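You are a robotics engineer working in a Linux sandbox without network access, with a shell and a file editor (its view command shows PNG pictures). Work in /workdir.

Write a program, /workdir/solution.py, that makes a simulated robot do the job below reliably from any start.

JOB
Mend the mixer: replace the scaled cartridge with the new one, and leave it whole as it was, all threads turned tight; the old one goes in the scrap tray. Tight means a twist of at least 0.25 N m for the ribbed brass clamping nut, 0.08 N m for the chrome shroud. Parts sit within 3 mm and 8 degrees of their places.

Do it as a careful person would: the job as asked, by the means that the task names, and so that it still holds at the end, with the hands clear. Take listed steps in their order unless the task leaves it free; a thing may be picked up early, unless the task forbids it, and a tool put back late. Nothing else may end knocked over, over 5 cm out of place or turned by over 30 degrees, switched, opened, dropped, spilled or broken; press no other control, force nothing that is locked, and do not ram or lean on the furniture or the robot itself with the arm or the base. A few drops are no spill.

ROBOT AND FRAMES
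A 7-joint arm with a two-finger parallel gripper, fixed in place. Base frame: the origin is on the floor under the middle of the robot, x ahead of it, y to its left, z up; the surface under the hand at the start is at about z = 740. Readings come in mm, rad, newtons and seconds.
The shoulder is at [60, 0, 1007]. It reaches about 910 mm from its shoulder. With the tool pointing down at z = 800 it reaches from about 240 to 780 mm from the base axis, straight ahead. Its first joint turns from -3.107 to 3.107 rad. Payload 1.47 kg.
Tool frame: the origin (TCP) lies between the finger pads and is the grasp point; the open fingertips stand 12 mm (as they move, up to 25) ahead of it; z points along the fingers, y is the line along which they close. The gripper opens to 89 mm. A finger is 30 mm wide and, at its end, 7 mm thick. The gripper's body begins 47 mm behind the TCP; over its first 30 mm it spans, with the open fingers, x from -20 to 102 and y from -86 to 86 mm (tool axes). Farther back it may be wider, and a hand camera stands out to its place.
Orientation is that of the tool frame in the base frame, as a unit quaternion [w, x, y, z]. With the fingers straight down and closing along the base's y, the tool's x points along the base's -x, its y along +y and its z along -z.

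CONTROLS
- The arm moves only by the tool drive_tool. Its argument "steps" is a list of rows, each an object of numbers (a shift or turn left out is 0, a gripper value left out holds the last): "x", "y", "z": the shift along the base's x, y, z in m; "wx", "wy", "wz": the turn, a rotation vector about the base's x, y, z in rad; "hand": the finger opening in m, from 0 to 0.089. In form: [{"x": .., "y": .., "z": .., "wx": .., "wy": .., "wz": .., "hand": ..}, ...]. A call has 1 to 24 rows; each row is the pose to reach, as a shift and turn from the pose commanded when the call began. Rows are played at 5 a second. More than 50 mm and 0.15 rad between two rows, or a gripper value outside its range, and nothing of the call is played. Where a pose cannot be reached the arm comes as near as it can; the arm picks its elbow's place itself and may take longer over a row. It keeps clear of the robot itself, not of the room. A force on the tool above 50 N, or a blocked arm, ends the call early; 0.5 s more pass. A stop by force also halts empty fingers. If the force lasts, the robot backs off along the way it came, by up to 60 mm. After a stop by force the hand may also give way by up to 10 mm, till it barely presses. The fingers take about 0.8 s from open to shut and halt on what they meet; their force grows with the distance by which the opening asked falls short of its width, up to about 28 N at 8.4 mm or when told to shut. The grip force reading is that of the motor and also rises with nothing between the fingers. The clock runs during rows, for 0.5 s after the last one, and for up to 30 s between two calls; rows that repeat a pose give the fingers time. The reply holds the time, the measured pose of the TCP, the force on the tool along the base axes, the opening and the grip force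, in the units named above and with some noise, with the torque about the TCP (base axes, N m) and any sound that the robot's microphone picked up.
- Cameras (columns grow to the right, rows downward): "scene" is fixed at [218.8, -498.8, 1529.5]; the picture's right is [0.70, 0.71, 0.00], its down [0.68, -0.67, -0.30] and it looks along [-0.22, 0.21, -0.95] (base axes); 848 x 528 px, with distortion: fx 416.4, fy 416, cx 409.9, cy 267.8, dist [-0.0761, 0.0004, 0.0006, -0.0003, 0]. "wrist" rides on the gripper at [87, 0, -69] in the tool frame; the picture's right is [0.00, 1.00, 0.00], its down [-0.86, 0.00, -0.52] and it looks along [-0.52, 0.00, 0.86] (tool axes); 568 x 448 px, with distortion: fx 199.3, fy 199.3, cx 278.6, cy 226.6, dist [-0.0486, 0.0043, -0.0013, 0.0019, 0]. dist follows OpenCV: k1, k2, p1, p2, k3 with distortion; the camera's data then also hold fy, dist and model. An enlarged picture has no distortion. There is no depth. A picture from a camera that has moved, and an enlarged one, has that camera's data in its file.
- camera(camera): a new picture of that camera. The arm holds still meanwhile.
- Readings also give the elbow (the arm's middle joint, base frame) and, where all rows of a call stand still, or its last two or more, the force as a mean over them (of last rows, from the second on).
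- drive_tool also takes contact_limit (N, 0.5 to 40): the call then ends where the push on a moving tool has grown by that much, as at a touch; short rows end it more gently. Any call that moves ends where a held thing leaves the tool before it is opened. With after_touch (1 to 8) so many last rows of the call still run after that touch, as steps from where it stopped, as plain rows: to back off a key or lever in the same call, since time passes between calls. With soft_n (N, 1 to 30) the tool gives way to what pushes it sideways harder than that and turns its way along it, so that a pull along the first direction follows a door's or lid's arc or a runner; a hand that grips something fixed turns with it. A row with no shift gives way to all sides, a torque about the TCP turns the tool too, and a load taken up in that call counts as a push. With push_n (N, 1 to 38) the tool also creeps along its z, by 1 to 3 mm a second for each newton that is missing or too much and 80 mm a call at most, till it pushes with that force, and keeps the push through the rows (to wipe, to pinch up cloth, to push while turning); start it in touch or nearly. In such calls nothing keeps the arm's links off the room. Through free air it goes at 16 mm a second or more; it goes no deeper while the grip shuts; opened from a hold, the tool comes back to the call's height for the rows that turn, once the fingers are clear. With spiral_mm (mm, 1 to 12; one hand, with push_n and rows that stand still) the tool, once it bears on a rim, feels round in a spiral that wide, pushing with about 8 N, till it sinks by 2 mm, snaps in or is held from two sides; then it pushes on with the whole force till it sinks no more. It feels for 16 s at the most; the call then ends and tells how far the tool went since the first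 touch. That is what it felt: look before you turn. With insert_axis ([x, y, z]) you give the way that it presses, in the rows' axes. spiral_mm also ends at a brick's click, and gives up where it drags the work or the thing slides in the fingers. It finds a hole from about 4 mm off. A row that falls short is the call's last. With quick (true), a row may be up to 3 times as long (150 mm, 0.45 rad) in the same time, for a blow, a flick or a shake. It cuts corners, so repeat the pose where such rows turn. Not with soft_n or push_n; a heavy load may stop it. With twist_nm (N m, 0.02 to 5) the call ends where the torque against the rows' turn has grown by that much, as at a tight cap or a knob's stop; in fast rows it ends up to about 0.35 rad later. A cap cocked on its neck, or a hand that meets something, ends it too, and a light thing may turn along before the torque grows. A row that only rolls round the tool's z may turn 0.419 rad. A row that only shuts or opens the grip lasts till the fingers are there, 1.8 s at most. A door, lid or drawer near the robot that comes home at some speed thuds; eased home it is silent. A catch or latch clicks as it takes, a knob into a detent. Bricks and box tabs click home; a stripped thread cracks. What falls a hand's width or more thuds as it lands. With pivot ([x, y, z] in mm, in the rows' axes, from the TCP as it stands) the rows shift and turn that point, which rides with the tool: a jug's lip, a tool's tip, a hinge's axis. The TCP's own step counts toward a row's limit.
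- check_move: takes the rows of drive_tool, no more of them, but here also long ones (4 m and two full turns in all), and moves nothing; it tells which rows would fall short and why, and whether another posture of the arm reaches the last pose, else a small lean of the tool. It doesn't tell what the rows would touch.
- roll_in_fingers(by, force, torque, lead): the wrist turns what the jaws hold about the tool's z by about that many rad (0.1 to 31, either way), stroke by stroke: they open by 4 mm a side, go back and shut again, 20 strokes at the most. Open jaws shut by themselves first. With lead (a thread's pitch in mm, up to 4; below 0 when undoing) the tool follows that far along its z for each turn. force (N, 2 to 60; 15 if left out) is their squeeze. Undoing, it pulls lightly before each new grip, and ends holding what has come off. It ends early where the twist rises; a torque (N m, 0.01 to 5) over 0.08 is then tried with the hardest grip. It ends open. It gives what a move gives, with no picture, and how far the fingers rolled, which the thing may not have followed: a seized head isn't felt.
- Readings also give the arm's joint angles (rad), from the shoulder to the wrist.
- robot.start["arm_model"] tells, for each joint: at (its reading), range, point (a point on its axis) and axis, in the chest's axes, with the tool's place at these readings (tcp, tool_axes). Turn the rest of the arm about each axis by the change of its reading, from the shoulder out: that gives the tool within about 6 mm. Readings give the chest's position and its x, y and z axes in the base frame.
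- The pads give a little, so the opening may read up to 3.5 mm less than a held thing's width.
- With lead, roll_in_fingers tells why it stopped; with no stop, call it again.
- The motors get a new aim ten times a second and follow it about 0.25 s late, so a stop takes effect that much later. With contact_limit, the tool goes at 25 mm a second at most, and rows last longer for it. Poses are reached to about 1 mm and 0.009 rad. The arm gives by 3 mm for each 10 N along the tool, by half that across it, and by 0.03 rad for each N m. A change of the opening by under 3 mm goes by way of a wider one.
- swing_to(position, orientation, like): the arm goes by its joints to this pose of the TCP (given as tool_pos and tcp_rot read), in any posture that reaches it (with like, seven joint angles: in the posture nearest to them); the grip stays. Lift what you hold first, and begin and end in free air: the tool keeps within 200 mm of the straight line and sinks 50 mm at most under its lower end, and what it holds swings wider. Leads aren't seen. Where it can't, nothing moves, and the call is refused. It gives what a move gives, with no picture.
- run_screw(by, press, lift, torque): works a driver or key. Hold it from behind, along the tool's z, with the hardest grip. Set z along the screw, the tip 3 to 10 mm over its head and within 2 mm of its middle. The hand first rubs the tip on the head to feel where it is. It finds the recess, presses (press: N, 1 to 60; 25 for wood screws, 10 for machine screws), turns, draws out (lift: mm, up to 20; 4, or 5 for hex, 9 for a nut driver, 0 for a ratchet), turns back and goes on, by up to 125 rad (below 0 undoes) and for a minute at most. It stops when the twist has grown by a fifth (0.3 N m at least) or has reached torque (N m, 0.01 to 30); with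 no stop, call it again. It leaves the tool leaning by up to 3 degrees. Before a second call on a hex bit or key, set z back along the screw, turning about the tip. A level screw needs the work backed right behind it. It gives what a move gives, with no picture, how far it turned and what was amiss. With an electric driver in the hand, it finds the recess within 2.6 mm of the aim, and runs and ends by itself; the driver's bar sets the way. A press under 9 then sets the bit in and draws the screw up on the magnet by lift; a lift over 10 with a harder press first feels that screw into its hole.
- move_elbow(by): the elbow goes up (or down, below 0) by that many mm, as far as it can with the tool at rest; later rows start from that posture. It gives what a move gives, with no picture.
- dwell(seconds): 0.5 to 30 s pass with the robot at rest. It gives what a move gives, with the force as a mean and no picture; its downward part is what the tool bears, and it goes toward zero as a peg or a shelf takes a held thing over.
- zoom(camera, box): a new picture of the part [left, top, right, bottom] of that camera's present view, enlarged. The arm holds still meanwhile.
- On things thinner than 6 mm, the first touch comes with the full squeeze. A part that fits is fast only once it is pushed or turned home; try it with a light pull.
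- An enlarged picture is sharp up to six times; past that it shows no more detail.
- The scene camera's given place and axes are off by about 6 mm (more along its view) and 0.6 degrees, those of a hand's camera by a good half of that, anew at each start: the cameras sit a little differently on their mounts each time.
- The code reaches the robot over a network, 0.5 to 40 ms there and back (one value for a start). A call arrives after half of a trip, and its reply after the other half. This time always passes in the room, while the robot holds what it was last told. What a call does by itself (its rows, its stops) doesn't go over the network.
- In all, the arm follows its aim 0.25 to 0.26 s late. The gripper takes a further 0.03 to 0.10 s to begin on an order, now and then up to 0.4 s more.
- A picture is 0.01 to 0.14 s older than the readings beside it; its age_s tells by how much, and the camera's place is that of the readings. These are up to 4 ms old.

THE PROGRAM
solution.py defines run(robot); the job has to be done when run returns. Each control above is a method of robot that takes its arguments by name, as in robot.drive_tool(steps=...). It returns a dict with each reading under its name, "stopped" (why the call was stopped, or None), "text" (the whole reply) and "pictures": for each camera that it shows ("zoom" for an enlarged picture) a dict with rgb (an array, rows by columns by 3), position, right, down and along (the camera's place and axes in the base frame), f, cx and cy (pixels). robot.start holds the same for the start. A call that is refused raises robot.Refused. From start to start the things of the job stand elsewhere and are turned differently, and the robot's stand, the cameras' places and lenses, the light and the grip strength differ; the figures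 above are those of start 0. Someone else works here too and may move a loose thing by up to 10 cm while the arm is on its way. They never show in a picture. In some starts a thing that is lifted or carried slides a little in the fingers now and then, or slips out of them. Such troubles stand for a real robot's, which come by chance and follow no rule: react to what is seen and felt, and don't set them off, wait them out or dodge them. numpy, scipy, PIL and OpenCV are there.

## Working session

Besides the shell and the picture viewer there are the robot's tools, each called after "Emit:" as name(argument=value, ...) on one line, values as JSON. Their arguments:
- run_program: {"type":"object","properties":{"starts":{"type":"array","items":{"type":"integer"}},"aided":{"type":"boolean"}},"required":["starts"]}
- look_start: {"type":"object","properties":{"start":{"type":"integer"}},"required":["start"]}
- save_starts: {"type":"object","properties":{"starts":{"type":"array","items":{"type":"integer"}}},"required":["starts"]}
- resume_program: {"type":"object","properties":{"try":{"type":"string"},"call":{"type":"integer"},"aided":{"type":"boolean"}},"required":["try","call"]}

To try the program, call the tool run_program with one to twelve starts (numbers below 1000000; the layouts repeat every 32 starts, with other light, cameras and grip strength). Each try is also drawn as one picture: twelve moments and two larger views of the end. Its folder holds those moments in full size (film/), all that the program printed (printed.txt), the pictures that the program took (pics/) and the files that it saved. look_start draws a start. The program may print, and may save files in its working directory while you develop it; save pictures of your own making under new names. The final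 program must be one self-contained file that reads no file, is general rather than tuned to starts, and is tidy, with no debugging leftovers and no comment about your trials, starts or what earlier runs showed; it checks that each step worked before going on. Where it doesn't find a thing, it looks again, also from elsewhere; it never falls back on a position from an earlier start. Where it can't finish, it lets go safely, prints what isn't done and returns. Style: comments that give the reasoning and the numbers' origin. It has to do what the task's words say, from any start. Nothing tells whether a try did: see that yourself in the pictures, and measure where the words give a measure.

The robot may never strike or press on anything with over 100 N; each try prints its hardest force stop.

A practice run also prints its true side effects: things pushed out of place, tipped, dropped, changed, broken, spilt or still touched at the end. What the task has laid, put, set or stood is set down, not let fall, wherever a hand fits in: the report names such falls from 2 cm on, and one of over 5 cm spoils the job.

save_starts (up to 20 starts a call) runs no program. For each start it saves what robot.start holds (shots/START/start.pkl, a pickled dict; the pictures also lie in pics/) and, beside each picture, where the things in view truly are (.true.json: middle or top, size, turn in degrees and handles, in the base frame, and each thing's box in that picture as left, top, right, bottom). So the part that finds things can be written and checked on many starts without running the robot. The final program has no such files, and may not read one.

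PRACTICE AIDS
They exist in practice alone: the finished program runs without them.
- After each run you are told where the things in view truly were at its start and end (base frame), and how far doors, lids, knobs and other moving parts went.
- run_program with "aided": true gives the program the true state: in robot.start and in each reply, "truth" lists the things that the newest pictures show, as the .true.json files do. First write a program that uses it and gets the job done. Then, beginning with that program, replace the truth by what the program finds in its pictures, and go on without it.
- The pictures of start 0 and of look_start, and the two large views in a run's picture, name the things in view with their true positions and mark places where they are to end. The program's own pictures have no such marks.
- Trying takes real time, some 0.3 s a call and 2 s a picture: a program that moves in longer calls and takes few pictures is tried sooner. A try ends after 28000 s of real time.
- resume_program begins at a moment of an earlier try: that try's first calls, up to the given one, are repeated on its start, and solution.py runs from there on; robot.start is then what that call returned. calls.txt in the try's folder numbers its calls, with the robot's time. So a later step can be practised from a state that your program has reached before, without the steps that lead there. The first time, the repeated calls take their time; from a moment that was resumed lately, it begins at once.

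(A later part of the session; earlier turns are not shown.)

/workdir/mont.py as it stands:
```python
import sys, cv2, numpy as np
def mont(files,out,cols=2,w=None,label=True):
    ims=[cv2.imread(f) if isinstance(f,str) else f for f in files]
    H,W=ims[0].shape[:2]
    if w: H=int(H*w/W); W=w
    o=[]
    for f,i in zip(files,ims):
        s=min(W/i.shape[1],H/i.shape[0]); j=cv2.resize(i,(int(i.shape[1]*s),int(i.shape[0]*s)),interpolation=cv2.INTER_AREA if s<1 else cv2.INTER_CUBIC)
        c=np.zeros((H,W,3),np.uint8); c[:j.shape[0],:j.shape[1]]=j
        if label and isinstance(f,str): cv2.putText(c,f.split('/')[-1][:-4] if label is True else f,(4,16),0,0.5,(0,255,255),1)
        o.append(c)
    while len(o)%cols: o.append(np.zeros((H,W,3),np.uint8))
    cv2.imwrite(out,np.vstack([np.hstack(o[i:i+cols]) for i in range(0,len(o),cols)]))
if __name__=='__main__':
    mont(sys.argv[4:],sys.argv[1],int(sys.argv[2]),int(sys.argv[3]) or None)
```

```bash
cd /workdir; cat dev/rec.py dev/log.py dev/drop.py; cat lg.sh keep.sh ed.py; ls data runs | head -150
```

```text
import json as _json
np.set_printoptions(precision=1,suppress=True,linewidth=160)
class Spy:
    """dev only: keeps truth, and logs which picture was taken with which tool pose"""
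    def __init__(s,r):
        s.r=r; s.Refused=r.Refused; s.start=r.start; s.truth={}; s.fresh=set(); s.n=0; s.last=r.start; s.tag=''; s.note(r.start,'start')
    def note(s,o,name):
        if 'tool_pos' in o: s.last=o
        if 'truth' in o:
            s.truth.update({t['name']:t for t in o['truth']}); s.fresh={t['name'] for t in o['truth']}
        if o.get('pictures'):
            with open('meta.jsonl','a') as f: f.write(_json.dumps(dict(n=s.n,call=name,tag=s.tag,pos=list(map(float,s.last['tool_pos'])),rot=list(map(float,s.last['tcp_rot'])),op=s.last['opening'],truth=o.get('truth')),default=lambda a:np.asarray(a).tolist())+'\n')
    def __getattr__(s,name):
        def call(**kw):
            o=getattr(s.r,name)(**kw); s.n+=1; s.note(o,name); return o
        return call
import time as _time, traceback as _tb
NAMES={'lever':'chrome mixer lever','shroud':'chrome shroud','clamping nut':'ribbed brass clamping nut','stop ring':'red stop ring','slip washer':'white slip washer','scaled cartridge':'scaled cartridge','new cartridge':'new cartridge'}
SPY=None; DEPTH=[0]; M=[None]
def say(*a): print(f"{SPY.last['clock']:6.1f} #{SPY.n:<4d}"+'  '*DEPTH[0],*a,flush=True)
def terr(part,pose):
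    t=SPY.truth.get(NAMES[part.name])
    s=f"{pose.origin} yaw {math.degrees(pose.yaw):.1f} tilt {math.degrees(math.acos(np.clip(pose.axes[2,2],-1,1))):.1f}"
    if not t: return s
    mid={'lever':[28.6,0,16],'scaled cartridge':[1.5,0,35.5],'new cartridge':[1.5,0,35.5]}.get(part.name,part.shape.middle)
    e=pose.place(np.array(mid,float))-t['centre']
    s+=f" | err {e} ttilt {t.get('tilt')}"
    if part.key is not None: s+=f" dyaw {math.degrees(wrap(pose.yaw-math.radians(t['yaw']+(180 if part.name=='lever' else -90)))):.1f}"
    return s+('' if NAMES[part.name] in SPY.fresh else ' (stale)')
def trace(cls,name,after=None,quiet=False):
    f=getattr(cls,name)
    def g(self,*a,**k):
        d=' '.join(x.name if isinstance(x,Part) else str(x) for x in a if isinstance(x,(Part,bool)))
        if not quiet: say(name,d)
        DEPTH[0]+=1; t0=_time.process_time(); old=SPY.tag; SPY.tag=name+' '+d
        try: r=f(self,*a,**k)
        finally: DEPTH[0]-=1; SPY.tag=old
        if after: say('=',name,after(self,r,*a),f'cpu {_time.process_time()-t0:.1f}')
        return r
    setattr(cls,name,g)
def _surv(s,r):
    b=s.bench; t=SPY.truth.get('chrome shroud'); o=f"mixer {b.mixer.xy} {math.degrees(b.mixer.yaw):.1f} mount {s.arm.mount[:3]} tray {b.tray.xy} new {b.new.pose.xy} board {b.board and b.board.xy}"
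    if t: o+=f" err {b.mixer.xy-t['centre'][:2]} {math.degrees(wrap(b.mixer.yaw-math.radians(t['yaw']+180))):.1f}"
    return o
def hook():
    for n in 'take_off scrap put_on free_hand park unscrew screw_down'.split(): trace(Mender,n)
    trace(Mender,'pick',lambda s,r,p,*a:f"op {s.arm.opening:.1f} tool {s.arm.tool.origin} tilt {math.degrees(s.arm.tool.tilt):.0f} roll {s.arm.roll:.2f}",True)
    trace(Mender,'set_down',lambda s,r,t:f"{t.origin} tilt {math.degrees(t.tilt):.0f} J {np.round(s.arm.joints,2).tolist()}",True)
    trace(Mender,'insert',lambda s,r:terr(s.bench.held,s.bench.held.pose))
    trace(Mender,'regrip',lambda s,r,*a:f"op {s.arm.opening:.1f} F {s.arm.force}",True)
    trace(Mender,'tighten',lambda s,r,*a:r)
    trace(Mender,'in_place',lambda s,r,*a:r,True)
    trace(Finder,'survey',_surv); trace(Finder,'find')
    trace(Finder,'find_tray',lambda s,r:f"{s.bench.tray.xy} true {SPY.truth.get('scrap',{}).get('top')}",True)
    trace(Finder,'candidates',lambda s,r,*a:[np.round(x) for x in r],True)
    for n in 'look_on_table','look_on_mixer': trace(Finder,n,lambda s,r,p,*a:f"{p.name} {r[0]:.2f} {terr(p,r[1])}",True)
    trace(Finder,'look_in_hand',lambda s,r:f"{LAST[0]:.2f} grip {s.bench.grip.origin} {terr(s.bench.held,s.arm.tool@s.bench.grip)}",True)
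    global plainer
    p0=plainer
    def plainer(a,b):
        r=p0(a,b); LAST[0]=r[0]
        if VERBOSE: say(f'plainer {a[0]:.2f} {b[0]:.2f} {b[1].origin-a[1].origin}')
        return r
    f0=Arm.feel
    def feel(s,by,*a,**k):
        z=s.tool.origin.copy(); r=f0(s,by,*a,**k)
        if r or VERBOSE: say(f'feel {by} -> {r} went {s.tool.origin-z} F {s.force}')
        elif length(s.tool.origin-z-by)>3: say(f'feel SHORT {by} went {s.tool.origin-z} |',SPY.last['text'][:300].replace('\n',' / '))
        return r
    Arm.feel=feel
    e0=Arm.swing
    def swg(s,goal,like):
        a=s.joints.copy(); z=s.tool.origin.copy(); n=SPY.n; e0(s,goal,like)
        say('swing',np.round(a,2).tolist(),'->',np.round(s.joints,2).tolist(),'moved %.1f'%length(s.tool.origin-z),'' if SPY.n>n else 'REFUSED')
    Arm.swing=swg
    a0=Arm.act
    def act(s,*a,**k):
        z=s.tool.origin.copy()
        try: a0(s,*a,**k)
        except Trouble as t: say('SLIP' if 'slipped' in str(t) else 'REFUSED',M[0].bench.held and M[0].bench.held.name,'from',z,'at',s.tool.origin,t); raise
        finally:
            if 'heard' in SPY.last['text'] or 'out of reach' in SPY.last['text']: say('TEXT',[l for l in SPY.last['text'].splitlines() if 'heard' in l or 'out of reach' in l],'from',z,'at',s.tool.origin)
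    Arm.act=act
    r0=Arm.rest
    def rest(s,*a,**k):
        z=s.tool.origin.copy(); r0(s,*a,**k)
        if k: say(f'rest {k} went {s.tool.origin-z} F {s.force} {s.stopped[:80]} | {SPY.last["text"].splitlines()[0][:160]}')
    Arm.rest=rest
    t0=Mender.turn
    def turn(s,angle,*a,**k):
        r=s.arm.roll; t0(s,angle,*a,**k); say(f'turn {angle:.2f} went {r-s.arm.roll:.2f} Tz {s.arm.twist:.2f} F {s.arm.force} {s.arm.stopped[:40]}')
    Mender.turn=turn
LAST=[0]; VERBOSE=False
def run(robot):
    global SPY
    SPY=Spy(robot); hook(); M[0]=Mender(SPY)
    try: main(M[0])
    except Exception: _tb.print_exc(file=__import__('sys').stdout)
    say('end')
def main(m): m.mend()
# dev only: lets parts fall on the way, to exercise the recovery
DROPS={"lever":1,"clamping nut":1,"shroud":1,"new cartridge":1,"stop ring":1,"slip washer":1,"scaled cartridge":1}
def main(m):
    import random
    rnd=random.Random(int(abs(SPY.start['tool_pos'][0])*10)+SEED)
    mv=Arm.move
    def move(s,goal,opening=None,step=45):
        p=m.bench.held
        if p and DROPS.get(p.name,0)>0 and length(goal.xy-s.tool.xy)>90:
            DROPS[p.name]-=1
            path=way(s.tool,goal,s.roll,step)[:24]; k=rnd.randint(1,max(1,len(path)-2)); base=path[0]; path=path[1:k+3]
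            steps=[dict(zip(("x","y","z","wx","wy","wz"),map(float,(*((q.origin-base.origin)/1000),*rotvec_of(q.axes@base.axes.T))))) for q in path]
            for st in steps[k-1:]: st['hand']=min(0.089,(s.opening+8)/1000)
            s.read(SPY.drive_tool(steps=steps)); s.rest(2,0); say('DROPPED',p.name,s.tool.origin)
            raise Trouble('the part slipped out of the fingers (dev)')
        mv(s,goal,opening,step)
    Arm.move=move
    st=Mender.see_through
    def see(s,step,part):
        try: st(s,step,part)
        except Trouble as t:
            say('GAVE UP',part.name,t)
            if part in (s.bench.old,s.bench.new): raise
    Mender.see_through=see
    m.mend()
SEED=0
#!/bin/bash
# compact log
grep -v -e "= regrip" -e "= in_place False" -e "  find [a-z ]*$" -e "  park $" -e "  insert $" -e "  tighten [a-z ]*$" -e "  unscrew " -e "  screw_down " -e "feel \[ -0.  -0. -22.\]" "$1/printed.txt" | sed -e 's/ cpu [0-9.]*$//' -e 's/  */ /g' -e 's/\[ /[/g' -e 's/ \]/]/g' | awk '/turn -0.04/{for(i=1;i<=NF;i++) if($i=="Tz") t=t" "$(i+1); next} {if(t!=""){print "    Tz:"t; t=""} print}' | cut -c1-${2:-190}
#!/bin/bash
# keep.sh RUN...: hard-link a run's pictures and meta into data/
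for r in "$@"; do r=$(basename $r); mkdir -p data/$r; cp -r runs/$r/pics runs/$r/meta.jsonl runs/$r/printed.txt data/$r/ 2>/dev/null; done
def sub(path,old,new):
    s=open(path).read(); assert s.count(old)==1,(path,old,s.count(old)); open(path,'w').write(s.replace(old,new))
def between(path,a,b,new):
    s=open(path).read(); i=s.index(a); j=s.index(b,i); open(path,'w').write(s[:i]+new+s[j:])
A,B,C,D,E,F,G=['/workdir/src/'+n+'.py' for n in 'a_base b_view c_shape d_arm e_parts f_find g_job'.split()]
data:
016_start10
016_start18
016_start19
016_start2
016_start23
016_start24
016_start26
016_start3
016_start4
016_start5
017_start12
017_start3
021_start3
022_start26
022_start4
023_start10
024_start7
025_start10
025_start23
025_start4
025_start7
026_start1
026_start5
028_start0
028_start11
028_start12
028_start13
028_start2
028_start6
028_start8
028_start9
032_start13
032_start14
032_start15
032_start16
032_start17
032_start18
cal17.pkl
cal27.pkl
fing.npy

runs:
002_start1
004_start16
004_start18
004_start2
005_start2
006_start2
007_start2
008_start2
009_start2
010_start12
010_start2
010_start3
011_start3
012_start3
013_start0
013_start26
013_start5
014_start0
014_start1
014_start10
014_start11
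014_start2
014_start3
014_start4
014_start5
014_start6
014_start7
014_start8
014_start9
015_start13
015_start15
015_start18
015_start19
015_start20
015_start22
015_start23
015_start24
015_start25
015_start26
015_start28
015_start31
016_start10
016_start18
016_start19
016_start2
016_start23
016_start24
016_start26
016_start3
016_start4
016_start5
017_start12
017_start3
018_start12
018_start3
019_start16
019_start3
020_start3
021_start3
022_start26
022_start4
023_start10
024_start7
025_start10
025_start23
025_start4
025_start7
026_start1
026_start5
027_start1
028_start0
028_start11
028_start12
028_start13
028_start2
028_start6
028_start8
028_start9
029_start0
030_start0
031_start0
032_start13
032_start14
032_start15
032_start16
032_start17
032_start18
033_start15
033_start19
033_start20
033_start21
033_start22
033_start24
033_start25
033_start27
```

```bash
cd /workdir; ls runs/033_start27; ./lg.sh runs/033_start27 200 | sed -n '1,200p'
```

```text
calls.txt
film.png
meta.jsonl
printed.txt
solution.py
 0.0 #0 survey 
 8.6 #2 swing [0.64, -0.43, -0.11, 2.08, -0.04, 1.49, -2.42] -> [0.5, -0.43, -0.0, 2.07, -0.0, 1.49, 0.0] moved 1.5 
 29.4 #17 = candidates [array([510., 306.])]
 29.4 #17 = survey mixer [615.1 300.2] 89.9 mount [6.6 0.9 -3.2] tray [705.1 153.2] new [510.1 306.] board [841.1 724.4] err [0.1 0.2] -0.1
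 29.4 #17 take_off lever True
 61.1 #21 = pick op 43.2 tool [615.4 300.3 900.5] tilt 0 roll -1.00
 63.6 #23 = look_in_hand 0.51 grip [-0.1 1. 22.7] [615.7 299.7 914.] yaw 90.0 tilt 0.0 | err [0.7 -0.7 3.] ttilt 3 dyaw 0.0
 78.9 #29 = set_down [484.6 400. 763.8] tilt 0 J [0.44, 0.53, 0.37, 1.71, -0.22, 0.95, -1.42]
 78.9 #29 take_off shroud True
 87.1 #33 feel SHORT [0.1 -0. -57.8] went [-1.2 0.1 -61.1] | clock: 87.1 / tool_pos: [613.8, 300.3, 857.0] / tcp_rot: [0.002, 0.619, 0.785, 0.0] / ft_force: [0.0, 0.1, -0.4] / mean force: [0.14, 0.29,
 90.7 #36 = pick op 54.0 tool [614.7 300.6 860.4] tilt 0 roll -1.21
 92.4 #37 turn 1.39 went 1.28 Tz 0.01 F [0.3 0.6 -4.7] 
 93.7 #38 feel [0. 0. 8.] -> True went [0. 0. 0.] F [-4. -1.5 0.7]
 104.1 #42 turn 4.83 went 4.48 Tz 0.02 F [-0. -0.1 -4.4] 
 105.4 #43 feel [0. 0. 8.] -> True went [0. 0. -0.1] F [-2.3 -1.1 -1.9]
 114.4 #46 turn 4.85 went 4.51 Tz -0.02 F [-1.9 -1. -0.6] 
 121.2 #49 = look_in_hand 0.74 grip [-0.4 0. 39.4] [615.1 301. 913.4] yaw 8.0 tilt 0.3 | err [-0. -0. 0.8] ttilt 0
 124.5 #50 swing [0.16, 0.63, 0.51, 1.28, -0.3, 1.3, -2.28] -> [0.36, 0.58, 0.2, 1.29, -0.11, 1.28, -2.38] moved 0.1 
 138.3 #56 = set_down [504.6 160.8 779.4] tilt 0 J [0.26, 0.17, 0.09, 2.2, -0.01, 0.77, -1.56]
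 138.3 #56 take_off stop ring True
 149.3 #63 = pick op 33.1 tool [615.2 300.5 888.6] tilt 0 roll -1.51
 152.2 #65 = look_in_hand 0.61 grip [-0.2 0. 25.2] [614.9 300.4 912.4] yaw 89.9 tilt 0.0 | err [-0.1 -0.6 -0.1] ttilt 0
 167.5 #71 = set_down [424.8 220.8 765.2] tilt 0 J [0.31, 0.04, 0.23, 2.37, -0.02, 0.74, -1.56]
 167.5 #71 take_off clamping nut True
 180.6 #79 = pick op 47.0 tool [615.3 299.7 861.5] tilt 0 roll -1.49
 182.1 #80 turn 1.11 went 1.02 Tz 0.05 F [3.8 1.5 -1.2] 
 183.1 #81 feel [0. 0. 8.] -> True went [0. 0. 0.] F [0.8 0.4 0.]
 194.2 #86 turn 4.83 went 4.49 Tz 0.00 F [-3.1 -0.5 -1.4] 
 195.2 #87 feel [0. 0. 8.] -> True went [0. 0. 0.] F [-3. -2.6 0.2]
 205.3 #91 turn 4.86 went 4.50 Tz 0.01 F [0.5 -2.4 -2.8] 
 206.6 #92 feel [0. 0. 8.] -> True went [0. 0. 0.] F [0. -1.4 -1.5]
 215.8 #95 turn 4.85 went 4.50 Tz 0.02 F [-0.2 -1.1 -3.3] 
 217.1 #96 feel [0. 0. 8.] -> True went [0. 0. 0.] F [-1.2 -0.7 -1.6]
 226.0 #99 turn 4.86 went 4.51 Tz -0.02 F [-0.9 -2.6 -1.] 
 232.5 #102 = look_in_hand 0.74 grip [0.3 -0.2 28.] [614.8 301.2 917.1] yaw 8.1 tilt 0.4 | err [-0.1 0.2 0.5] ttilt 0
 238.2 #104 swing [0.27, 0.04, 0.49, 2.08, -0.03, 1.03, -1.55] -> [0.63, 0.04, 0.12, 2.08, -0.01, 1.03, -1.56] moved 0.4 
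 249.4 #109 = set_down [405.3 320.7 768.1] tilt 0 J [0.6, 0.17, 0.15, 2.2, -0.04, 0.78, -1.54]
 249.4 #109 take_off slip washer True
 260.0 #115 = pick op 33.3 tool [615.1 300.6 879.3] tilt 0 roll -1.56
 263.4 #117 = look_in_hand 0.81 grip [-0.3 0.1 25.3] [615.6 300.3 911.4] yaw 89.9 tilt 0.0 | err [-0.4 0.3 0.1] ttilt 0
 273.9 #120 swing [0.64, 0.18, -0.56, 1.94, 0.12, 1.05, 1.49] -> [0.31, 0.16, -0.21, 1.94, 0.04, 1.04, 1.54] moved 0.6 
 284.9 #125 = set_down [564.6 59.9 765.3] tilt 0 J [0.31, 0.28, -0.2, 2.05, 0.08, 0.82, 1.51]
 284.9 #125 scrap scaled cartridge True
 296.9 #132 = pick op 23.8 tool [615.6 300.1 880.4] tilt 0 roll 1.56
 305.0 #135 = find_tray [703.1 154.2] true [704.0, 153.0, 744.0]
 305.0 #136 = look_in_hand 0.53 grip [-0.4 -0.2 57.9] [637.1 137.8 902.3] yaw -107.2 tilt 0.2 | err [-0.2 0.3 1.8] ttilt 0 dyaw -2.2
 317.8 #141 = set_down [703.4 154.1 801.9] tilt 0 J [0.18, 0.78, 0.09, 1.25, -0.07, 1.12, 0.03]
 317.8 #141 scrap scaled cartridge False
 331.7 #147 = look_on_table scaled cartridge 0.73 [702.9 153.2 744.3] yaw -104.7 tilt 0.3 | err [-0.5 -0. -0.2] ttilt 0 dyaw -0.7
 346.6 #149 = find_tray [704.1 152.2] true [704.0, 153.0, 744.0]
 346.6 #149 put_on new cartridge True
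 361.5 #155 = look_on_table new cartridge 0.79 [509.6 306.6 740.] yaw 139.5 tilt 0.0 | err [-0.5 0.5 -0.5] ttilt 0 dyaw 0.5
 378.8 #156 swing [0.04, 0.44, 0.62, 1.88, -0.32, 0.92, -1.78] -> [0.32, 0.38, 0.31, 1.88, -0.15, 0.9, -1.9] moved 0.3 
 385.7 #160 = pick op 24.1 tool [509.6 307.1 801.] tilt 0 roll -1.71
 392.5 #163 = look_in_hand 0.62 grip [-0.3 0. 60.2] [616.3 301. 910.5] yaw 177.9 tilt 0.3 | err [-0.2 -0.1 -0.] ttilt 0 dyaw -1.1
 409.5 #173 feel [-0. -0. -21.6] -> True went [-0.4 -0.3 -17.] F [0.7 -0.4 0.1]
 410.7 #174 rest {'push_n': 15} went [0.8 0.6 0.] F [-2.8 -1.8 9.4] | clock: 410.7
 410.7 #174 = insert [615.6 300.6 820.6] yaw 180.0 tilt 0.4 | err [-0.2 -0.4 0.1] ttilt 0 dyaw -1.0
 413.7 #176 put_on new cartridge False
 425.3 #182 = look_on_mixer new cartridge 0.76 [615.3 300.7 820.7] yaw -179.7 tilt 0.0 | err [-0.2 -0.3 0.2] ttilt 0 dyaw -0.7
 425.3 #182 = in_place True
 425.3 #182 put_on slip washer True
 436.2 #186 = look_on_table slip washer 0.93 [564.4 59.6 740.] yaw -112.2 tilt 0.0 | err [-0.6 -0.4 0.7] ttilt 0
 445.7 #190 = pick op 33.1 tool [564.1 59.9 765.2] tilt 0 roll -1.12
 456.9 #193 SLIP slip washer from [564.2 59.4 938.1] at [614.2 257.3 935.2] the part slipped out of the fingers
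 456.9 #193 TEXT ['heard: thud'] from [564.2 59.4 938.1] at [614.2 257.3 935.2]
slip washer: the part slipped out of the fingers
 456.9 #193 free_hand 
 461.2 #196 put_on slip washer False
 472.2 #202 = candidates [array([631., 334.])]
 483.0 #208 = look_on_table slip washer 0.00 [644.2 329.1 740.] yaw 115.6 tilt 0.0 | err [291.2 404.1 -14.3] ttilt 90
 492.7 #213 = look_on_mixer slip washer 0.72 [615.2 300.4 848.9] yaw 89.9 tilt 0.0 | err [262.2 375.4 94.6] ttilt 90
 499.6 #216 = pick op 35.0 tool [615. 300.6 874.] tilt 0 roll -0.78
 504.2 #219 = look_in_hand 0.42 grip [-8.7 -0.1 27.2] [612.5 291.7 908.9] yaw 91.9 tilt 29.2 | err [259.9 368. 154.2] ttilt 90
 513.8 #224 feel [-0. -0. -18.6] -> True went [0.2 0.2 -2.8] F [-0.8 0.6 0.7]
 517.9 #227 = look_in_hand 0.43 grip [-8.7 -0.1 26.3] [614.7 299.7 911.7] yaw 89.8 tilt 0.3 | err [261.7 374.7 157.4] ttilt 90
 529.8 #235 feel [-0. -0. -19.7] -> True went [0.2 -0.4 -3.3] F [0.3 -0.6 0.4]
 533.8 #238 = look_in_hand 0.44 grip [-8.7 -0.1 26.3] [614.1 300.1 911.4] yaw 89.9 tilt 0.3 | err [261.1 375.1 157.1] ttilt 90
 543.4 #244 feel [-0. -0. -19.5] -> True went [-0.1 -0.1 -3.1] F [0.5 -0.5 0.7]
 547.5 #247 = look_in_hand 0.43 grip [-8.7 -0. 26.2] [615.2 300.2 911.5] yaw 89.9 tilt 0.3 | err [262.1 375.2 157.2] ttilt 90
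 558.1 #254 feel [-0. -0. -18.5] -> True went [0.3 0.1 -1.1] F [-0.3 -0.8 0.]
 562.1 #257 = look_in_hand 0.43 grip [-8.7 -0.1 26.3] [614.3 299.4 910.9] yaw 89.9 tilt 0.4 | err [261.4 374.4 156.6] ttilt 90
 571.8 #263 feel [-0. -0. -18.3] -> True went [0.6 -0.5 -1.9] F [-0.1 0. -0.5]
 575.9 #266 = look_in_hand 0.41 grip [-8.7 -0.1 26.3] [615.4 301.5 911.5] yaw 89.9 tilt 0.3 | err [262.4 376.5 157.2] ttilt 90
 588.8 #275 feel [-0. -0. -18.8] -> True went [-1.2 -0.2 -2.] F [-0.5 0.2 -0.4]
slip washer: the slip washer does not go on
 591.8 #276 free_hand 
 601.2 #280 swing [0.22, 0.35, -0.17, 1.91, 0.07, 0.88, -0.04] -> [0.11, 0.35, -0.04, 1.91, 0.01, 0.88, -0.0] moved 0.4 
 606.6 #282 feel [0.1 0.2 -76.2] -> True went [-0.3 0.2 -62.3] F [-0.1 0.7 -0.2]
 609.7 #284 feel [-0. -0. -30.9] -> True went [0.1 0.1 0.] F [-0.5 0.2 0.7]
 614.3 #286 put_on slip washer False
 623.5 #291 = look_on_table slip washer 0.00 [636. 43.1 749.7] yaw 17.9 tilt 27.0 | err [282.2 117.2 -4.8] ttilt 90
 637.4 #297 = candidates [array([340., -77.])]
 645.5 #301 = look_on_table slip washer 0.13 [340.4 -69.4 740.] yaw 20.4 tilt 0.0 | err [-12.6 5.6 -14.3] ttilt 90
 650.1 #304 swing [-0.69, -0.28, 0.63, 2.23, 0.18, 1.15, 1.85] -> [-0.41, -0.24, 0.38, 2.24, 0.1, 1.13, 1.92] moved 0.3 
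 659.3 #308 = candidates []
 671.8 #314 = candidates []
 683.4 #320 = candidates [array([647., -10.])]
 692.4 #324 = look_on_table slip washer 0.00 [645.1 17.1 740.] yaw 20.4 tilt 0.0 | err [292.1 92.1 -14.3] ttilt 90
 693.9 #325 swing [0.52, 0.6, -0.66, 1.67, 0.41, 1.02, 0.64] -> [0.26, 0.52, -0.33, 1.68, 0.19, 0.98, 0.78] moved 0.5 
 699.0 #328 swing [0.19, 0.01, -0.75, 1.99, 0.01, 1.13, 1.99] -> [0.19, 0.01, -0.75, 1.99, 0.01, 1.13, 1.99] moved 0.1 
 700.1 #329 swing [0.19, 0.01, -0.75, 1.99, 0.01, 1.13, 1.99] -> [0.19, 0.01, -0.75, 1.99, 0.01, 1.13, 1.99] moved 0.0 
 705.8 #332 swing [0.14, 0.01, -0.7, 2.0, 0.01, 1.14, -0.0] -> [0.14, 0.01, -0.7, 2.0, 0.01, 1.14, -0.0] moved 0.0 
 707.0 #333 swing [0.14, 0.01, -0.7, 2.0, 0.01, 1.14, -0.0] -> [0.14, 0.01, -0.7, 2.0, 0.01, 1.14, -0.0] moved 0.0 
 711.5 #335 = candidates [array([342., -65.])]
 712.9 #336 swing [0.09, 0.01, -0.65, 1.99, 0.01, 1.14, -2.01] -> [0.09, 0.01, -0.65, 1.99, 0.01, 1.14, -2.01] moved 0.1 
 714.1 #337 swing [0.09, 0.01, -0.65, 1.99, 0.01, 1.14, -2.01] -> [0.09, 0.01, -0.65, 1.99, 0.01, 1.14, -2.01] moved 0.1 
 720.9 #341 = look_on_table slip washer 0.12 [339.9 -70. 740.] yaw 20.4 tilt 0.0 | err [-13.1 5. -14.3] ttilt 90
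 730.5 #346 swing [-0.26, 0.75, 0.47, 0.98, -0.31, 1.47, 0.14] -> [-0.11, 0.72, 0.19, 0.98, -0.12, 1.45, 0.05] moved 0.4 
 735.1 #348 = candidates [array([587., 240.]), array([334., -75.])]
 736.7 #349 swing [-0.27, 0.74, 0.49, 1.0, -0.33, 1.46, -1.85] -> [-0.13, 0.71, 0.23, 1.01, -0.15, 1.44, -1.93] moved 0.6 
 746.2 #355 = look_on_table slip washer 0.00 [582.6 240.5 740.] yaw 20.4 tilt 0.0 | err [229.6 315.5 -14.3] ttilt 90
 746.2 #355 free_hand 
Stopped: the slip washer was not found. Not done: fit the slip washer; fit the clamping nut; fit the stop ring; fit the shroud; fit the lever; check that the scaled cartridge is in the tray.
 748.4 #356 end
```

```bash
cd /workdir; ./lg.sh runs/033_start19 200 | grep -n -A45 "take_off clamping nut" | head -80; echo ......; ./lg.sh runs/033_start21 200 | grep -A40 "put_on shroud True"
```

```text
24: 170.0 #74 take_off clamping nut True
25- 178.4 #78 feel SHORT [-1.5 0.5 -57.6] went [-0.9 0.5 -54.2] | clock: 178.4 / tool_pos: [615.4, 350.2, 864.7] / tcp_rot: [-0.002, 0.482, 0.876, 0.002] / ft_force: [0.0, -0.1, 1.1] / mean force: [0.1, 
26- 180.9 #80 = pick op 46.7 tool [614.8 350.4 861.4] tilt 0 roll -1.51
27- 182.4 #81 turn 1.09 went 1.02 Tz -0.05 F [-0.3 2.2 0.1] 
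28- 183.6 #82 feel [0. 0. 8.] -> True went [0. 0. 0.] F [0.3 3.3 -1.4]
29- 193.6 #86 turn 4.86 went 4.53 Tz 0.02 F [-3.1 -0.4 -2.] 
30- 194.7 #87 feel [0. 0. 8.] -> True went [0. 0. 0.] F [-3.2 -1. 1.7]
31- 204.9 #91 turn 4.87 went 4.55 Tz 0.02 F [0.9 3. -4.6] 
32- 206.3 #92 feel [0. 0. 8.] -> True went [0. 0.1 0.] F [-2. 1.7 -1.4]
33- 217.4 #97 turn 4.88 went 4.55 Tz -0.02 F [-0.2 -3.1 1.2] 
34- 218.8 #98 feel [0. 0. 8.] -> True went [0. 0. 0.] F [-0.5 -0.4 -0.7]
35- 230.0 #103 turn 4.87 went 4.55 Tz 0.01 F [3.4 -0.1 -0.7] 
36- 231.9 #104 feel [0. 0. 8.] -> True went [-0.1 0.3 3.2] F [2.4 -2.3 -1.5]
37- 242.5 #108 turn 4.88 went 4.53 Tz -0.50 F [-0.4 -2.4 -0.3] 
38- 243.5 #109 feel [0. 0. 8.] -> True went [0. 0. 0.] F [0.8 -1.3 0.3]
39- 254.9 #114 turn 4.86 went 4.51 Tz -0.49 F [1.3 2.3 -0.2] 
40- 256.2 #115 feel [0. 0. 8.] -> True went [0. 0. 0.] F [0.1 2. -0.9]
41- 266.7 #119 turn 4.86 went 4.50 Tz -0.33 F [1.1 2. 0.5] 
42- 267.9 #120 feel [0. 0. 8.] -> True went [0. 0. 0.] F [0.7 1. -0.4]
43-clamping nut: the clamping nut does not come off its thread
44- 277.1 #125 free_hand 
45- 285.6 #128 swing [0.83, 0.77, -0.48, 1.07, 0.34, 1.38, 2.28] -> [0.65, 0.72, -0.15, 1.08, 0.11, 1.35, 2.39] moved 0.3 
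46- 300.3 #134 = set_down [385.6 249. 771.4] tilt 0 J [0.68, -0.03, -0.02, 2.44, -0.01, 0.72, 1.59]
47: 301.4 #135 take_off clamping nut False
48- 308.1 #139 = look_on_table clamping nut 0.88 [384.7 249.6 740.] yaw 145.1 tilt 0.0 | err [-0.3 -0.4 0.5] ttilt 0
49- 308.1 #139 take_off slip washer True
50- 324.9 #146 = pick op 34.6 tool [614.4 349.7 879.7] tilt 0 roll -0.83
51- 328.2 #148 = look_in_hand 0.73 grip [0.5 -0. 25.8] [613.6 349.3 910.9] yaw 90.1 tilt 0.0 | err [-0.4 -0.7 -0.4] ttilt 0
52- 344.1 #154 = set_down [345.3 349.3 765.8] tilt 0 J [0.77, 0.11, 0.12, 2.27, -0.01, 0.76, -1.58]
53- 344.1 #154 scrap scaled cartridge True
54- 352.7 #158 feel SHORT [-0.5 -1.3 -41.6] went [-3.3 -4. -41.] | clock: 352.7 / tool_pos: [612.0, 347.5, 881.2] / tcp_rot: [0.002, 0.484, 0.875, 0.001] / ft_force: [0.9, -0.5, 0.0] / mean force: [-0.02
55- 356.2 #161 = pick op 23.9 tool [615.4 350.5 880.8] tilt 0 roll -1.58
56- 365.3 #164 = find_tray [684.8 180.2] true [685.0, 180.0, 744.0]
57- 365.3 #165 = look_in_hand 0.57 grip [0.2 -0.1 58.9] [620.2 160.8 901.7] yaw 74.8 tilt 0.6 | err [-0.6 -0.1 1.2] ttilt 1 dyaw 0.8
58- 373.4 #167 feel SHORT [0.7 -1.1 -69.2] went [1.4 -2.4 -65.6] | clock: 373.4 / tool_pos: [685.5, 178.9, 818.6] / tcp_rot: [-0.002, 0.99, 0.14, -0.001] / ft_force: [0.2, -0.7, 0.1] / mean force: [0.13,
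59- 378.2 #170 = set_down [684.8 180.2 803.] tilt 0 J [0.51, 0.76, -0.34, 1.31, 0.26, 1.12, -0.14]
60- 378.2 #170 scrap scaled cartridge False
61- 392.0 #176 = look_on_table scaled cartridge 0.64 [685.2 179.3 744.] yaw 73.2 tilt 0.5 | err [-0.1 -0.3 -0.5] ttilt 0 dyaw -0.8
62- 402.7 #177 swing [0.72, 0.84, -0.68, 1.29, 0.53, 1.19, 1.72] -> [0.52, 0.76, -0.35, 1.3, 0.26, 1.13, 1.86] moved 0.5 
63- 407.3 #179 = find_tray [685.8 178.2] true [685.0, 180.0, 744.0]
64- 407.3 #179 put_on new cartridge True
65- 423.4 #185 = look_on_table new cartridge 0.74 [542.4 392.5 740.] yaw -155.3 tilt 0.0 | err [-0.9 -0.1 -0.5] ttilt 0 dyaw 0.7
66- 454.7 #192 = pick op 23.7 tool [542.6 392.4 800.6] tilt 0 roll -1.93
67- 461.4 #195 = look_in_hand 0.43 grip [0.4 0.2 66.9] [613.8 350.9 904.7] yaw -178.4 tilt 5.8 | err [-2.4 2.3 6.9] ttilt 1 dyaw 1.6
68- 474.1 #202 feel [-0. -0. -22.1] -> True went [0. 0.4 -4.6] F [0.3 -0.3 -1.3]
69- 486.3 #203 rest {'push_n': 10, 'spiral_mm': 3} went [-4. 2. -6.] F [0.3 0.7 7.1] stopped in row 3: it sank and bears again, or is held from two sides; the comman | clock: 486.3
70- 491.8 #206 = look_in_hand 0.70 grip [-5.5 0. 73.8] [618.6 346.8 901.7] yaw 179.6 tilt 0.4 | err [-0. 0. -0.8] ttilt 0 dyaw 0.6
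71- 509.9 #217 feel [-0. -0. -21.] -> True went [-0.3 -0.2 -17.1] F [0.2 -0.4 0.4]
72- 511.0 #218 rest {'push_n': 15} went [0.1 0.3 -0.1] F [-2.2 -2.8 9.7] | clock: 511.0
73- 511.0 #218 = insert [614.9 351.2 819.9] yaw -176.9 tilt 0.3 | err [0.3 -0.1 -0.6] ttilt 0 dyaw 1.1
74- 514.9 #220 put_on new cartridge False
75- 525.6 #226 = look_on_mixer new cartridge 0.69 [614.5 350.9 820.5] yaw -174.3 tilt 0.0 | err [-0. -0.3 -0.] ttilt 0 dyaw 2.7
76- 525.6 #226 = in_place True
77- 525.6 #226 put_on slip washer True
78- 539.3 #231 = look_on_table slip washer 0.96 [346.2 351.5 740.] yaw 153.8 tilt 0.0 | err [0.2 0.5 0.7] ttilt 0
79- 550.0 #236 = pick op 33.6 tool [345.9 351.3 765.5] tilt 0 roll -0.80
80- 560.0 #240 = look_in_hand 0.65 grip [0.2 0. 24.9] [613.9 350.9 910.8] yaw 89.9 tilt 0.2 | err [-0.1 -0.1 -0.5] ttilt 0
81- 571.8 #247 feel [-0. -0. -19.] -> True went [0.2 -0.2 -15.] F [-0.5 0.4 0.5]
82- 571.8 #247 = insert [615.1 350.6 854.] yaw 89.9 tilt 0.2 | err [0.1 -0.4 -0.3] ttilt 0
83- 574.6 #249 put_on slip washer False
84- 581.9 #253 = look_on_mixer slip washer 0.85 [615.2 350.7 853.9] yaw 90.1 tilt 0.0 | err [0.2 -0.3 0.6] ttilt 0
85- 581.9 #253 = in_place True
86- 581.9 #253 put_on clamping nut True
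87- 589.5 #257 = look_on_table clamping nut 0.93 [384.8 249.8 740.] yaw 145.1 tilt 0.0 | err [-0.2 -0.2 0.5] ttilt 0
88- 604.4 #263 = pick op 47.9 tool [385. 250.1 771.5] tilt 0 roll -0.91
89- 614.1 #267 = look_in_hand 0.81 grip [-0.3 0.1 31.1] [615.6 349.1 913.3] yaw 90.0 tilt 0.2 | err [0.6 0.1 -0.3] ttilt 0
90- 624.9 #273 feel [-0. -0. -13.4] -> True went [0.1 -0.1 -4.4] F [0.6 0.3 -0.3]
91- 624.9 #273 = insert [615.1 349.9 835.] yaw 90.0 tilt 0.2 | err [0.1 -0.1 0.4] ttilt 0
92- 633.7 #276 turn -2.50 went -2.32 Tz 0.01 F [0.3 -3.7 0.9] 
......
 675.7 #293 put_on shroud True
 683.8 #297 = look_on_table shroud 0.82 [354.6 349.1 740.] yaw -31.4 tilt 0.0 | err [-0.4 0.1 0.4] ttilt 0
 695.6 #300 = pick op 52.8 tool [353.8 349.1 780.5] tilt 0 roll -1.25
 711.2 #305 = look_in_hand 0.65 grip [-0.4 0.2 40.2] [565.5 349.1 911.8] yaw 90.1 tilt 0.5 | err [-0.5 -0.7 0.1] ttilt 0
 718.7 #310 feel [-0.8 -0.1 -44.8] -> True went [-1.8 -0.1 -41.8] F [0.5 0.8 -1.3]
 721.5 #312 feel [-0. -0. -8.] -> True went [-0.2 -0.5 -2.2] F [0.5 0.6 0.]
 741.0 #313 rest {'push_n': 10, 'spiral_mm': 3} went [-0.5 0.4 -40.7] F [0.1 -0.2 6.] | clock: 741.0
 742.4 #314 feel [0. 0. 83.3] -> True went [-0.2 -0.2 -0.8] F [3.6 0.6 -1.3]
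shroud: something holds the hand down
 742.4 #314 free_hand 
 748.9 #316 feel SHORT [0. 0. 84.] went [-1.8 0.9 86.4] | clock: 748.9 / tool_pos: [562.4, 350.1, 954.0] / tcp_rot: [0.008, -0.537, 0.843, 0.004] / ft_force: [-0.5, 0.2, -0.7] / mean force: [0.04, -0.
 761.1 #319 swing [0.47, 0.38, 0.46, 1.63, -0.18, 1.17, -1.45] -> [0.68, 0.36, 0.2, 1.63, -0.08, 1.16, -1.52] moved 0.7 
 771.2 #324 = set_down [434.9 430.6 780.3] tilt 0 J [0.69, 0.47, 0.18, 1.77, -0.1, 0.9, -1.5]
 772.4 #325 put_on shroud False
 779.1 #329 = look_on_table shroud 0.85 [435. 430. 740.] yaw -17.2 tilt 0.0 | err [-0. -0. 0.4] ttilt 0
 793.4 #335 = pick op 53.8 tool [434.7 429.6 781.1] tilt 0 roll 0.95
 804.0 #339 = look_in_hand 0.71 grip [0.2 -0. 40.6] [565.6 349.5 911.7] yaw 89.8 tilt 0.1 | err [-0.3 0.5 1.] ttilt 0
 817.2 #345 feel [-0. -0. -42.7] -> True went [0. 0.5 -35.8] F [-0.2 1. 0.2]
 817.2 #345 = insert [564.9 349.8 822.9] yaw 89.8 tilt 0.1 | err [-0. -0.2 0.2] ttilt 0
 825.4 #348 turn -2.50 went -2.32 Tz 0.03 F [-2.7 0.5 4.3] 
 829.7 #349 turn -2.50 went -2.31 Tz 0.00 F [-0.8 2.1 3.2] 
 842.0 #354 turn -2.50 went -2.33 Tz -0.04 F [-0.1 0.1 0.5] 
 845.1 #355 turn -2.50 went -1.62 Tz -0.12 F [-0.3 1.2 0.3] stopped in row 13: the torque grew by th
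    Tz: 0.09 0.12 0.13 0.10 0.12 0.30 0.29
 853.0 #362 = tighten True
 855.8 #364 put_on shroud False
 856.8 #365 swing [1.04, 0.6, -0.6, 1.41, 0.35, 1.24, 1.96] -> [0.88, 0.56, -0.37, 1.42, 0.21, 1.21, 2.04] moved 0.5 
 864.6 #369 = look_on_mixer shroud 0.70 [564.9 350.3 820.] yaw 89.8 tilt 0.0 | err [-0.1 0.3 0.3] ttilt 0
 864.6 #369 = in_place True
 864.6 #369 put_on lever True
 880.0 #376 = look_on_table lever 0.62 [434.9 270.4 740.] yaw -53.8 tilt 0.0 | err [-0.2 0.4 0.] ttilt 0 dyaw 0.2
 905.2 #382 = pick op 43.8 tool [434.9 271. 766.2] tilt 0 roll 1.58
 917.5 #387 = look_in_hand 0.62 grip [0.5 0. 27.4] [565.6 349.5 911.7] yaw 88.8 tilt 0.3 | err [0.3 -1. -1.2] ttilt 0 dyaw -1.2
 922.9 #390 feel [-0. -0. -8.] -> True went [1.1 -0.3 -4.7] F [0.3 -1. -0.5]
 926.1 #391 rest {'push_n': 10, 'spiral_mm': 3} went [-0.9 -0.8 -14.1] F [-2.3 -0.8 4.] stopped in row 3: it sank and bears again, or is held from two sides; the comman | clock: 926.1
 927.2 #392 rest {'push_n': 15} went [0. 0.2 -0.1] F [-4.7 -3.4 9.6] | clock: 927.2
 927.2 #392 = insert [565.1 349.4 874.8] yaw 90.5 tilt 0.5 | err [0.8 -1.2 -1.] ttilt 1 dyaw -0.5
 930.5 #394 put_on lever False
 934.6 #397 swing [0.26, 0.55, 0.47, 1.4, -0.26, 1.24, -1.85] -> [0.49, 0.52, 0.16, 1.4, -0.09, 1.23, -1.94] moved 0.4 
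 943.8 #401 = look_on_mixer lever 0.68 [565. 349.6 875.4] yaw 89.9 tilt 0.3 | err [1. -0.7 0.2] ttilt 3 dyaw -1.1
 943.8 #401 = in_place True
```

```bash
cd /workdir; cat t47.py; cat dv.py; cat t19.py | head -60
```

```text
from t44 import *
run=sys.argv[1]; b,f,mount=setup(run)
V=views(run,mount,sel=lambda i,fn,m:'zoom' in fn and m['tag'].startswith('look_on'))
seen=[]
for g in groups(V):
    kind,name=g[0].meta['tag'].split(' ',1); part=next(p for p in b.parts if p.name==name); xy=g[-1].tool.xy
    t=g[-1].truth.get(NAMES[name]); c=np.array(t['centre'],float) if t else np.zeros(3)
    if len(sys.argv)>2 and name not in sys.argv[2:]: continue
    if length(xy-SHOULDER)>690 and length(xy-c[:2])>100: continue
    if sum(n==name and length(xy-p)<8 for n,p in seen)>=1: continue
    seen.append((name,xy)); from_truth(b,g[-1].truth)
    for q in b.parts:
        tq=g[-1].truth.get(NAMES[q.name])
        if tq and tq.get('tilt',0)>5: q.pose=None
    f.close_views=lambda *a:g; t0=time.time()
    s,p=f.look_on_table(part,xy) if 'table' in kind else f.look_on_mixer(part)
    mid={'lever':[28.6,0,16],'scaled cartridge':[1.5,0,35.5],'new cartridge':[1.5,0,35.5]}.get(name,part.shape.middle)
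    print(g[-1].meta['n'],kind[8:],name,f'{s:.2f} tilt {math.degrees(math.acos(np.clip(p.axes[2,2],-1,1))):.0f} true {t and t.get("tilt")} err',(p.place(np.array(mid,float))-c).round(1),f'{time.time()-t0:.0f}s',flush=True)
import json, glob, cv2, numpy as np, math, os, sys
np.set_printoptions(precision=2,suppress=True,linewidth=170)
for _f in sorted(glob.glob('/workdir/src/*.py')): exec(compile(open(_f).read(),_f,'exec'))
from mont import mont
def load(f):
    p=json.load(open(f[:-4]+'.json')); p={k:(np.array(v,float) if isinstance(v,list) else v) for k,v in p.items()}
    p['rgb']=cv2.imread(f)[...,::-1].copy(); p['file']=f; return p
def pics(run,kind='*'): return [load(f) for f in sorted(glob.glob(f'runs/{run}/pics/*_{kind}.png'))]
def views(run,mount=np.zeros(6),sel=None):
    """wrist/zoom views of a run made with Spy; .meta has truth"""
    root='data' if os.path.exists(f'data/{run}') else 'runs'
    meta=[json.loads(l) for l in open(f'{root}/{run}/meta.jsonl')]
    fs=[f for f in sorted(glob.glob(f'{root}/{run}/pics/*.png'),key=lambda f:int(os.path.basename(f).split('_')[0])) if not f.endswith('000_scene.png')]
    assert len(fs)==len(meta),(len(fs),len(meta))
    out=[];truth={}
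    for i,(f,m) in enumerate(zip(fs,meta)):
        truth={**truth,**{t['name']:t for t in m['truth'] or []}}
        if i==0: w,x,y,z=m['rot']; eye=Pose(m['pos'],Rotation.from_quat([x,y,z,w]).as_matrix()).inverse()@camera_frame(load(f))
        if sel and not sel(i,f,m): continue
        w,x,y,z=m['rot']; tool=Pose(m['pos'],Rotation.from_quat([x,y,z,w]).as_matrix())
        p=load(f); c=camera_frame(p); v=View(p,c,mount) if 'scene' in f else View(p,tool@eye,mount,tool,m['op']); v.meta=m; v.file=f; v.truth=truth; v.zoomed='zoom' in f; out.append(v)
    return out
def bgr(v): return cv2.imread(v.file)
SURVEYS=sorted(os.path.basename(d) for d in glob.glob('data/016_*'))
def true_mixer(v):
    t=v.truth['chrome shroud']; return np.array([*t['centre'][:2],math.radians(t['yaw']+180)])

def draw(im,v,shape,pose,col=(0,255,0),others=(),k=1):
    p,_=shape.edges(v,pose,others)
    for u in v.project(pose.place(p)): cv2.circle(im,(int((u[0]+.5)*k*16-8),int((u[1]+.5)*k*16-8)),10,col,-1,cv2.LINE_AA,4)
    return im
def calib(V,P,W=()):
    mount=np.zeros(6)
    for within,reach in ((12,0),(3,3),(2,1.2)):
        S=[(v,k,px) for v in V for k,r in enumerate(rivet_places(P)) if (px:=find_rivet(v,r,within)) is not None]
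        T=[sight_fingertips(v,reach) for v in W if reach]
        P,mount,off=fit_plate(S,T,P)
        for v in (*V,*W): v.remount(mount)
    calib.T=T
    return P,mount,off
from dv import *
import time
NAMES={'lever':'chrome mixer lever','shroud':'chrome shroud','clamping nut':'ribbed brass clamping nut','stop ring':'red stop ring','slip washer':'white slip washer','scaled cartridge':'scaled cartridge','new cartridge':'new cartridge'}
class A: pass
def setup(run):
    V0=views(run,sel=lambda i,f,m:0<i<11); P=true_mixer(V0[0]); p,mount,off=calib([v for v in V0 if v.zoomed],P,[v for v in V0 if not v.zoomed])
    W=[v for v in V0 if not v.zoomed]
    for v in W: v.remount(mount)
    b=Bench(); b.mixer=Pose.upright(p[:2],740,p[2]); f=Finder(Pilot(A(),b)); f.grey=Map(W[0],p[:2],200,6,740).grey
    f.note_board(W); f.note_tray(W,p[:2],450)
    return b,f,mount
def from_truth(b,T):
    for q in b.parts:
        t=T.get(NAMES[q.name])
        if not t: q.pose=b.seat(q); continue
        c=np.array(t['centre'],float); yaw=math.radians(t['yaw'])
        if q is b.lever: q.pose=Pose.upright(c[:2]+28.6*unit(yaw),c[2]-16,yaw+math.pi)
        else: q.pose=Pose.upright(c[:2],c[2]-q.shape.middle[2],yaw)
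if __name__=='__main__':
  run=sys.argv[1]; b,f,mount=setup(run)
  V=views(run,mount,sel=lambda i,fn,m:m['tag'].startswith('find ') and 'wrist' in fn)
  print(len(V))
  for k in range(0,len(V),3):
    W=V[k:k+3]; T=W[-1].truth; mid=np.mean([v.tool.xy for v in W],0); from_truth(b,T)
    print('station',mid,W[0].meta['n'])
    for q in b.parts:
        if q.pose.z>790 or (len(sys.argv)>2 and q.name not in sys.argv[2:]): continue
        true=q.middle[:2] if q is not b.lever else np.array(T[NAMES[q.name]]['centre'][:2]); t0=time.time()
        f.candidates(q,W,mid); fits=sorted(f.dbg,key=lambda x:-x[0])
        print(f'  {q.name:17s} d={length(true-mid):4.0f}',' '.join(f"{s:.2f}{'*' if p is not None and length(p.place(q.shape.middle)[:2]-q.middle[:2])<20 else ''}" for s,p in fits),f'{time.time()-t0:.0f}s')
```

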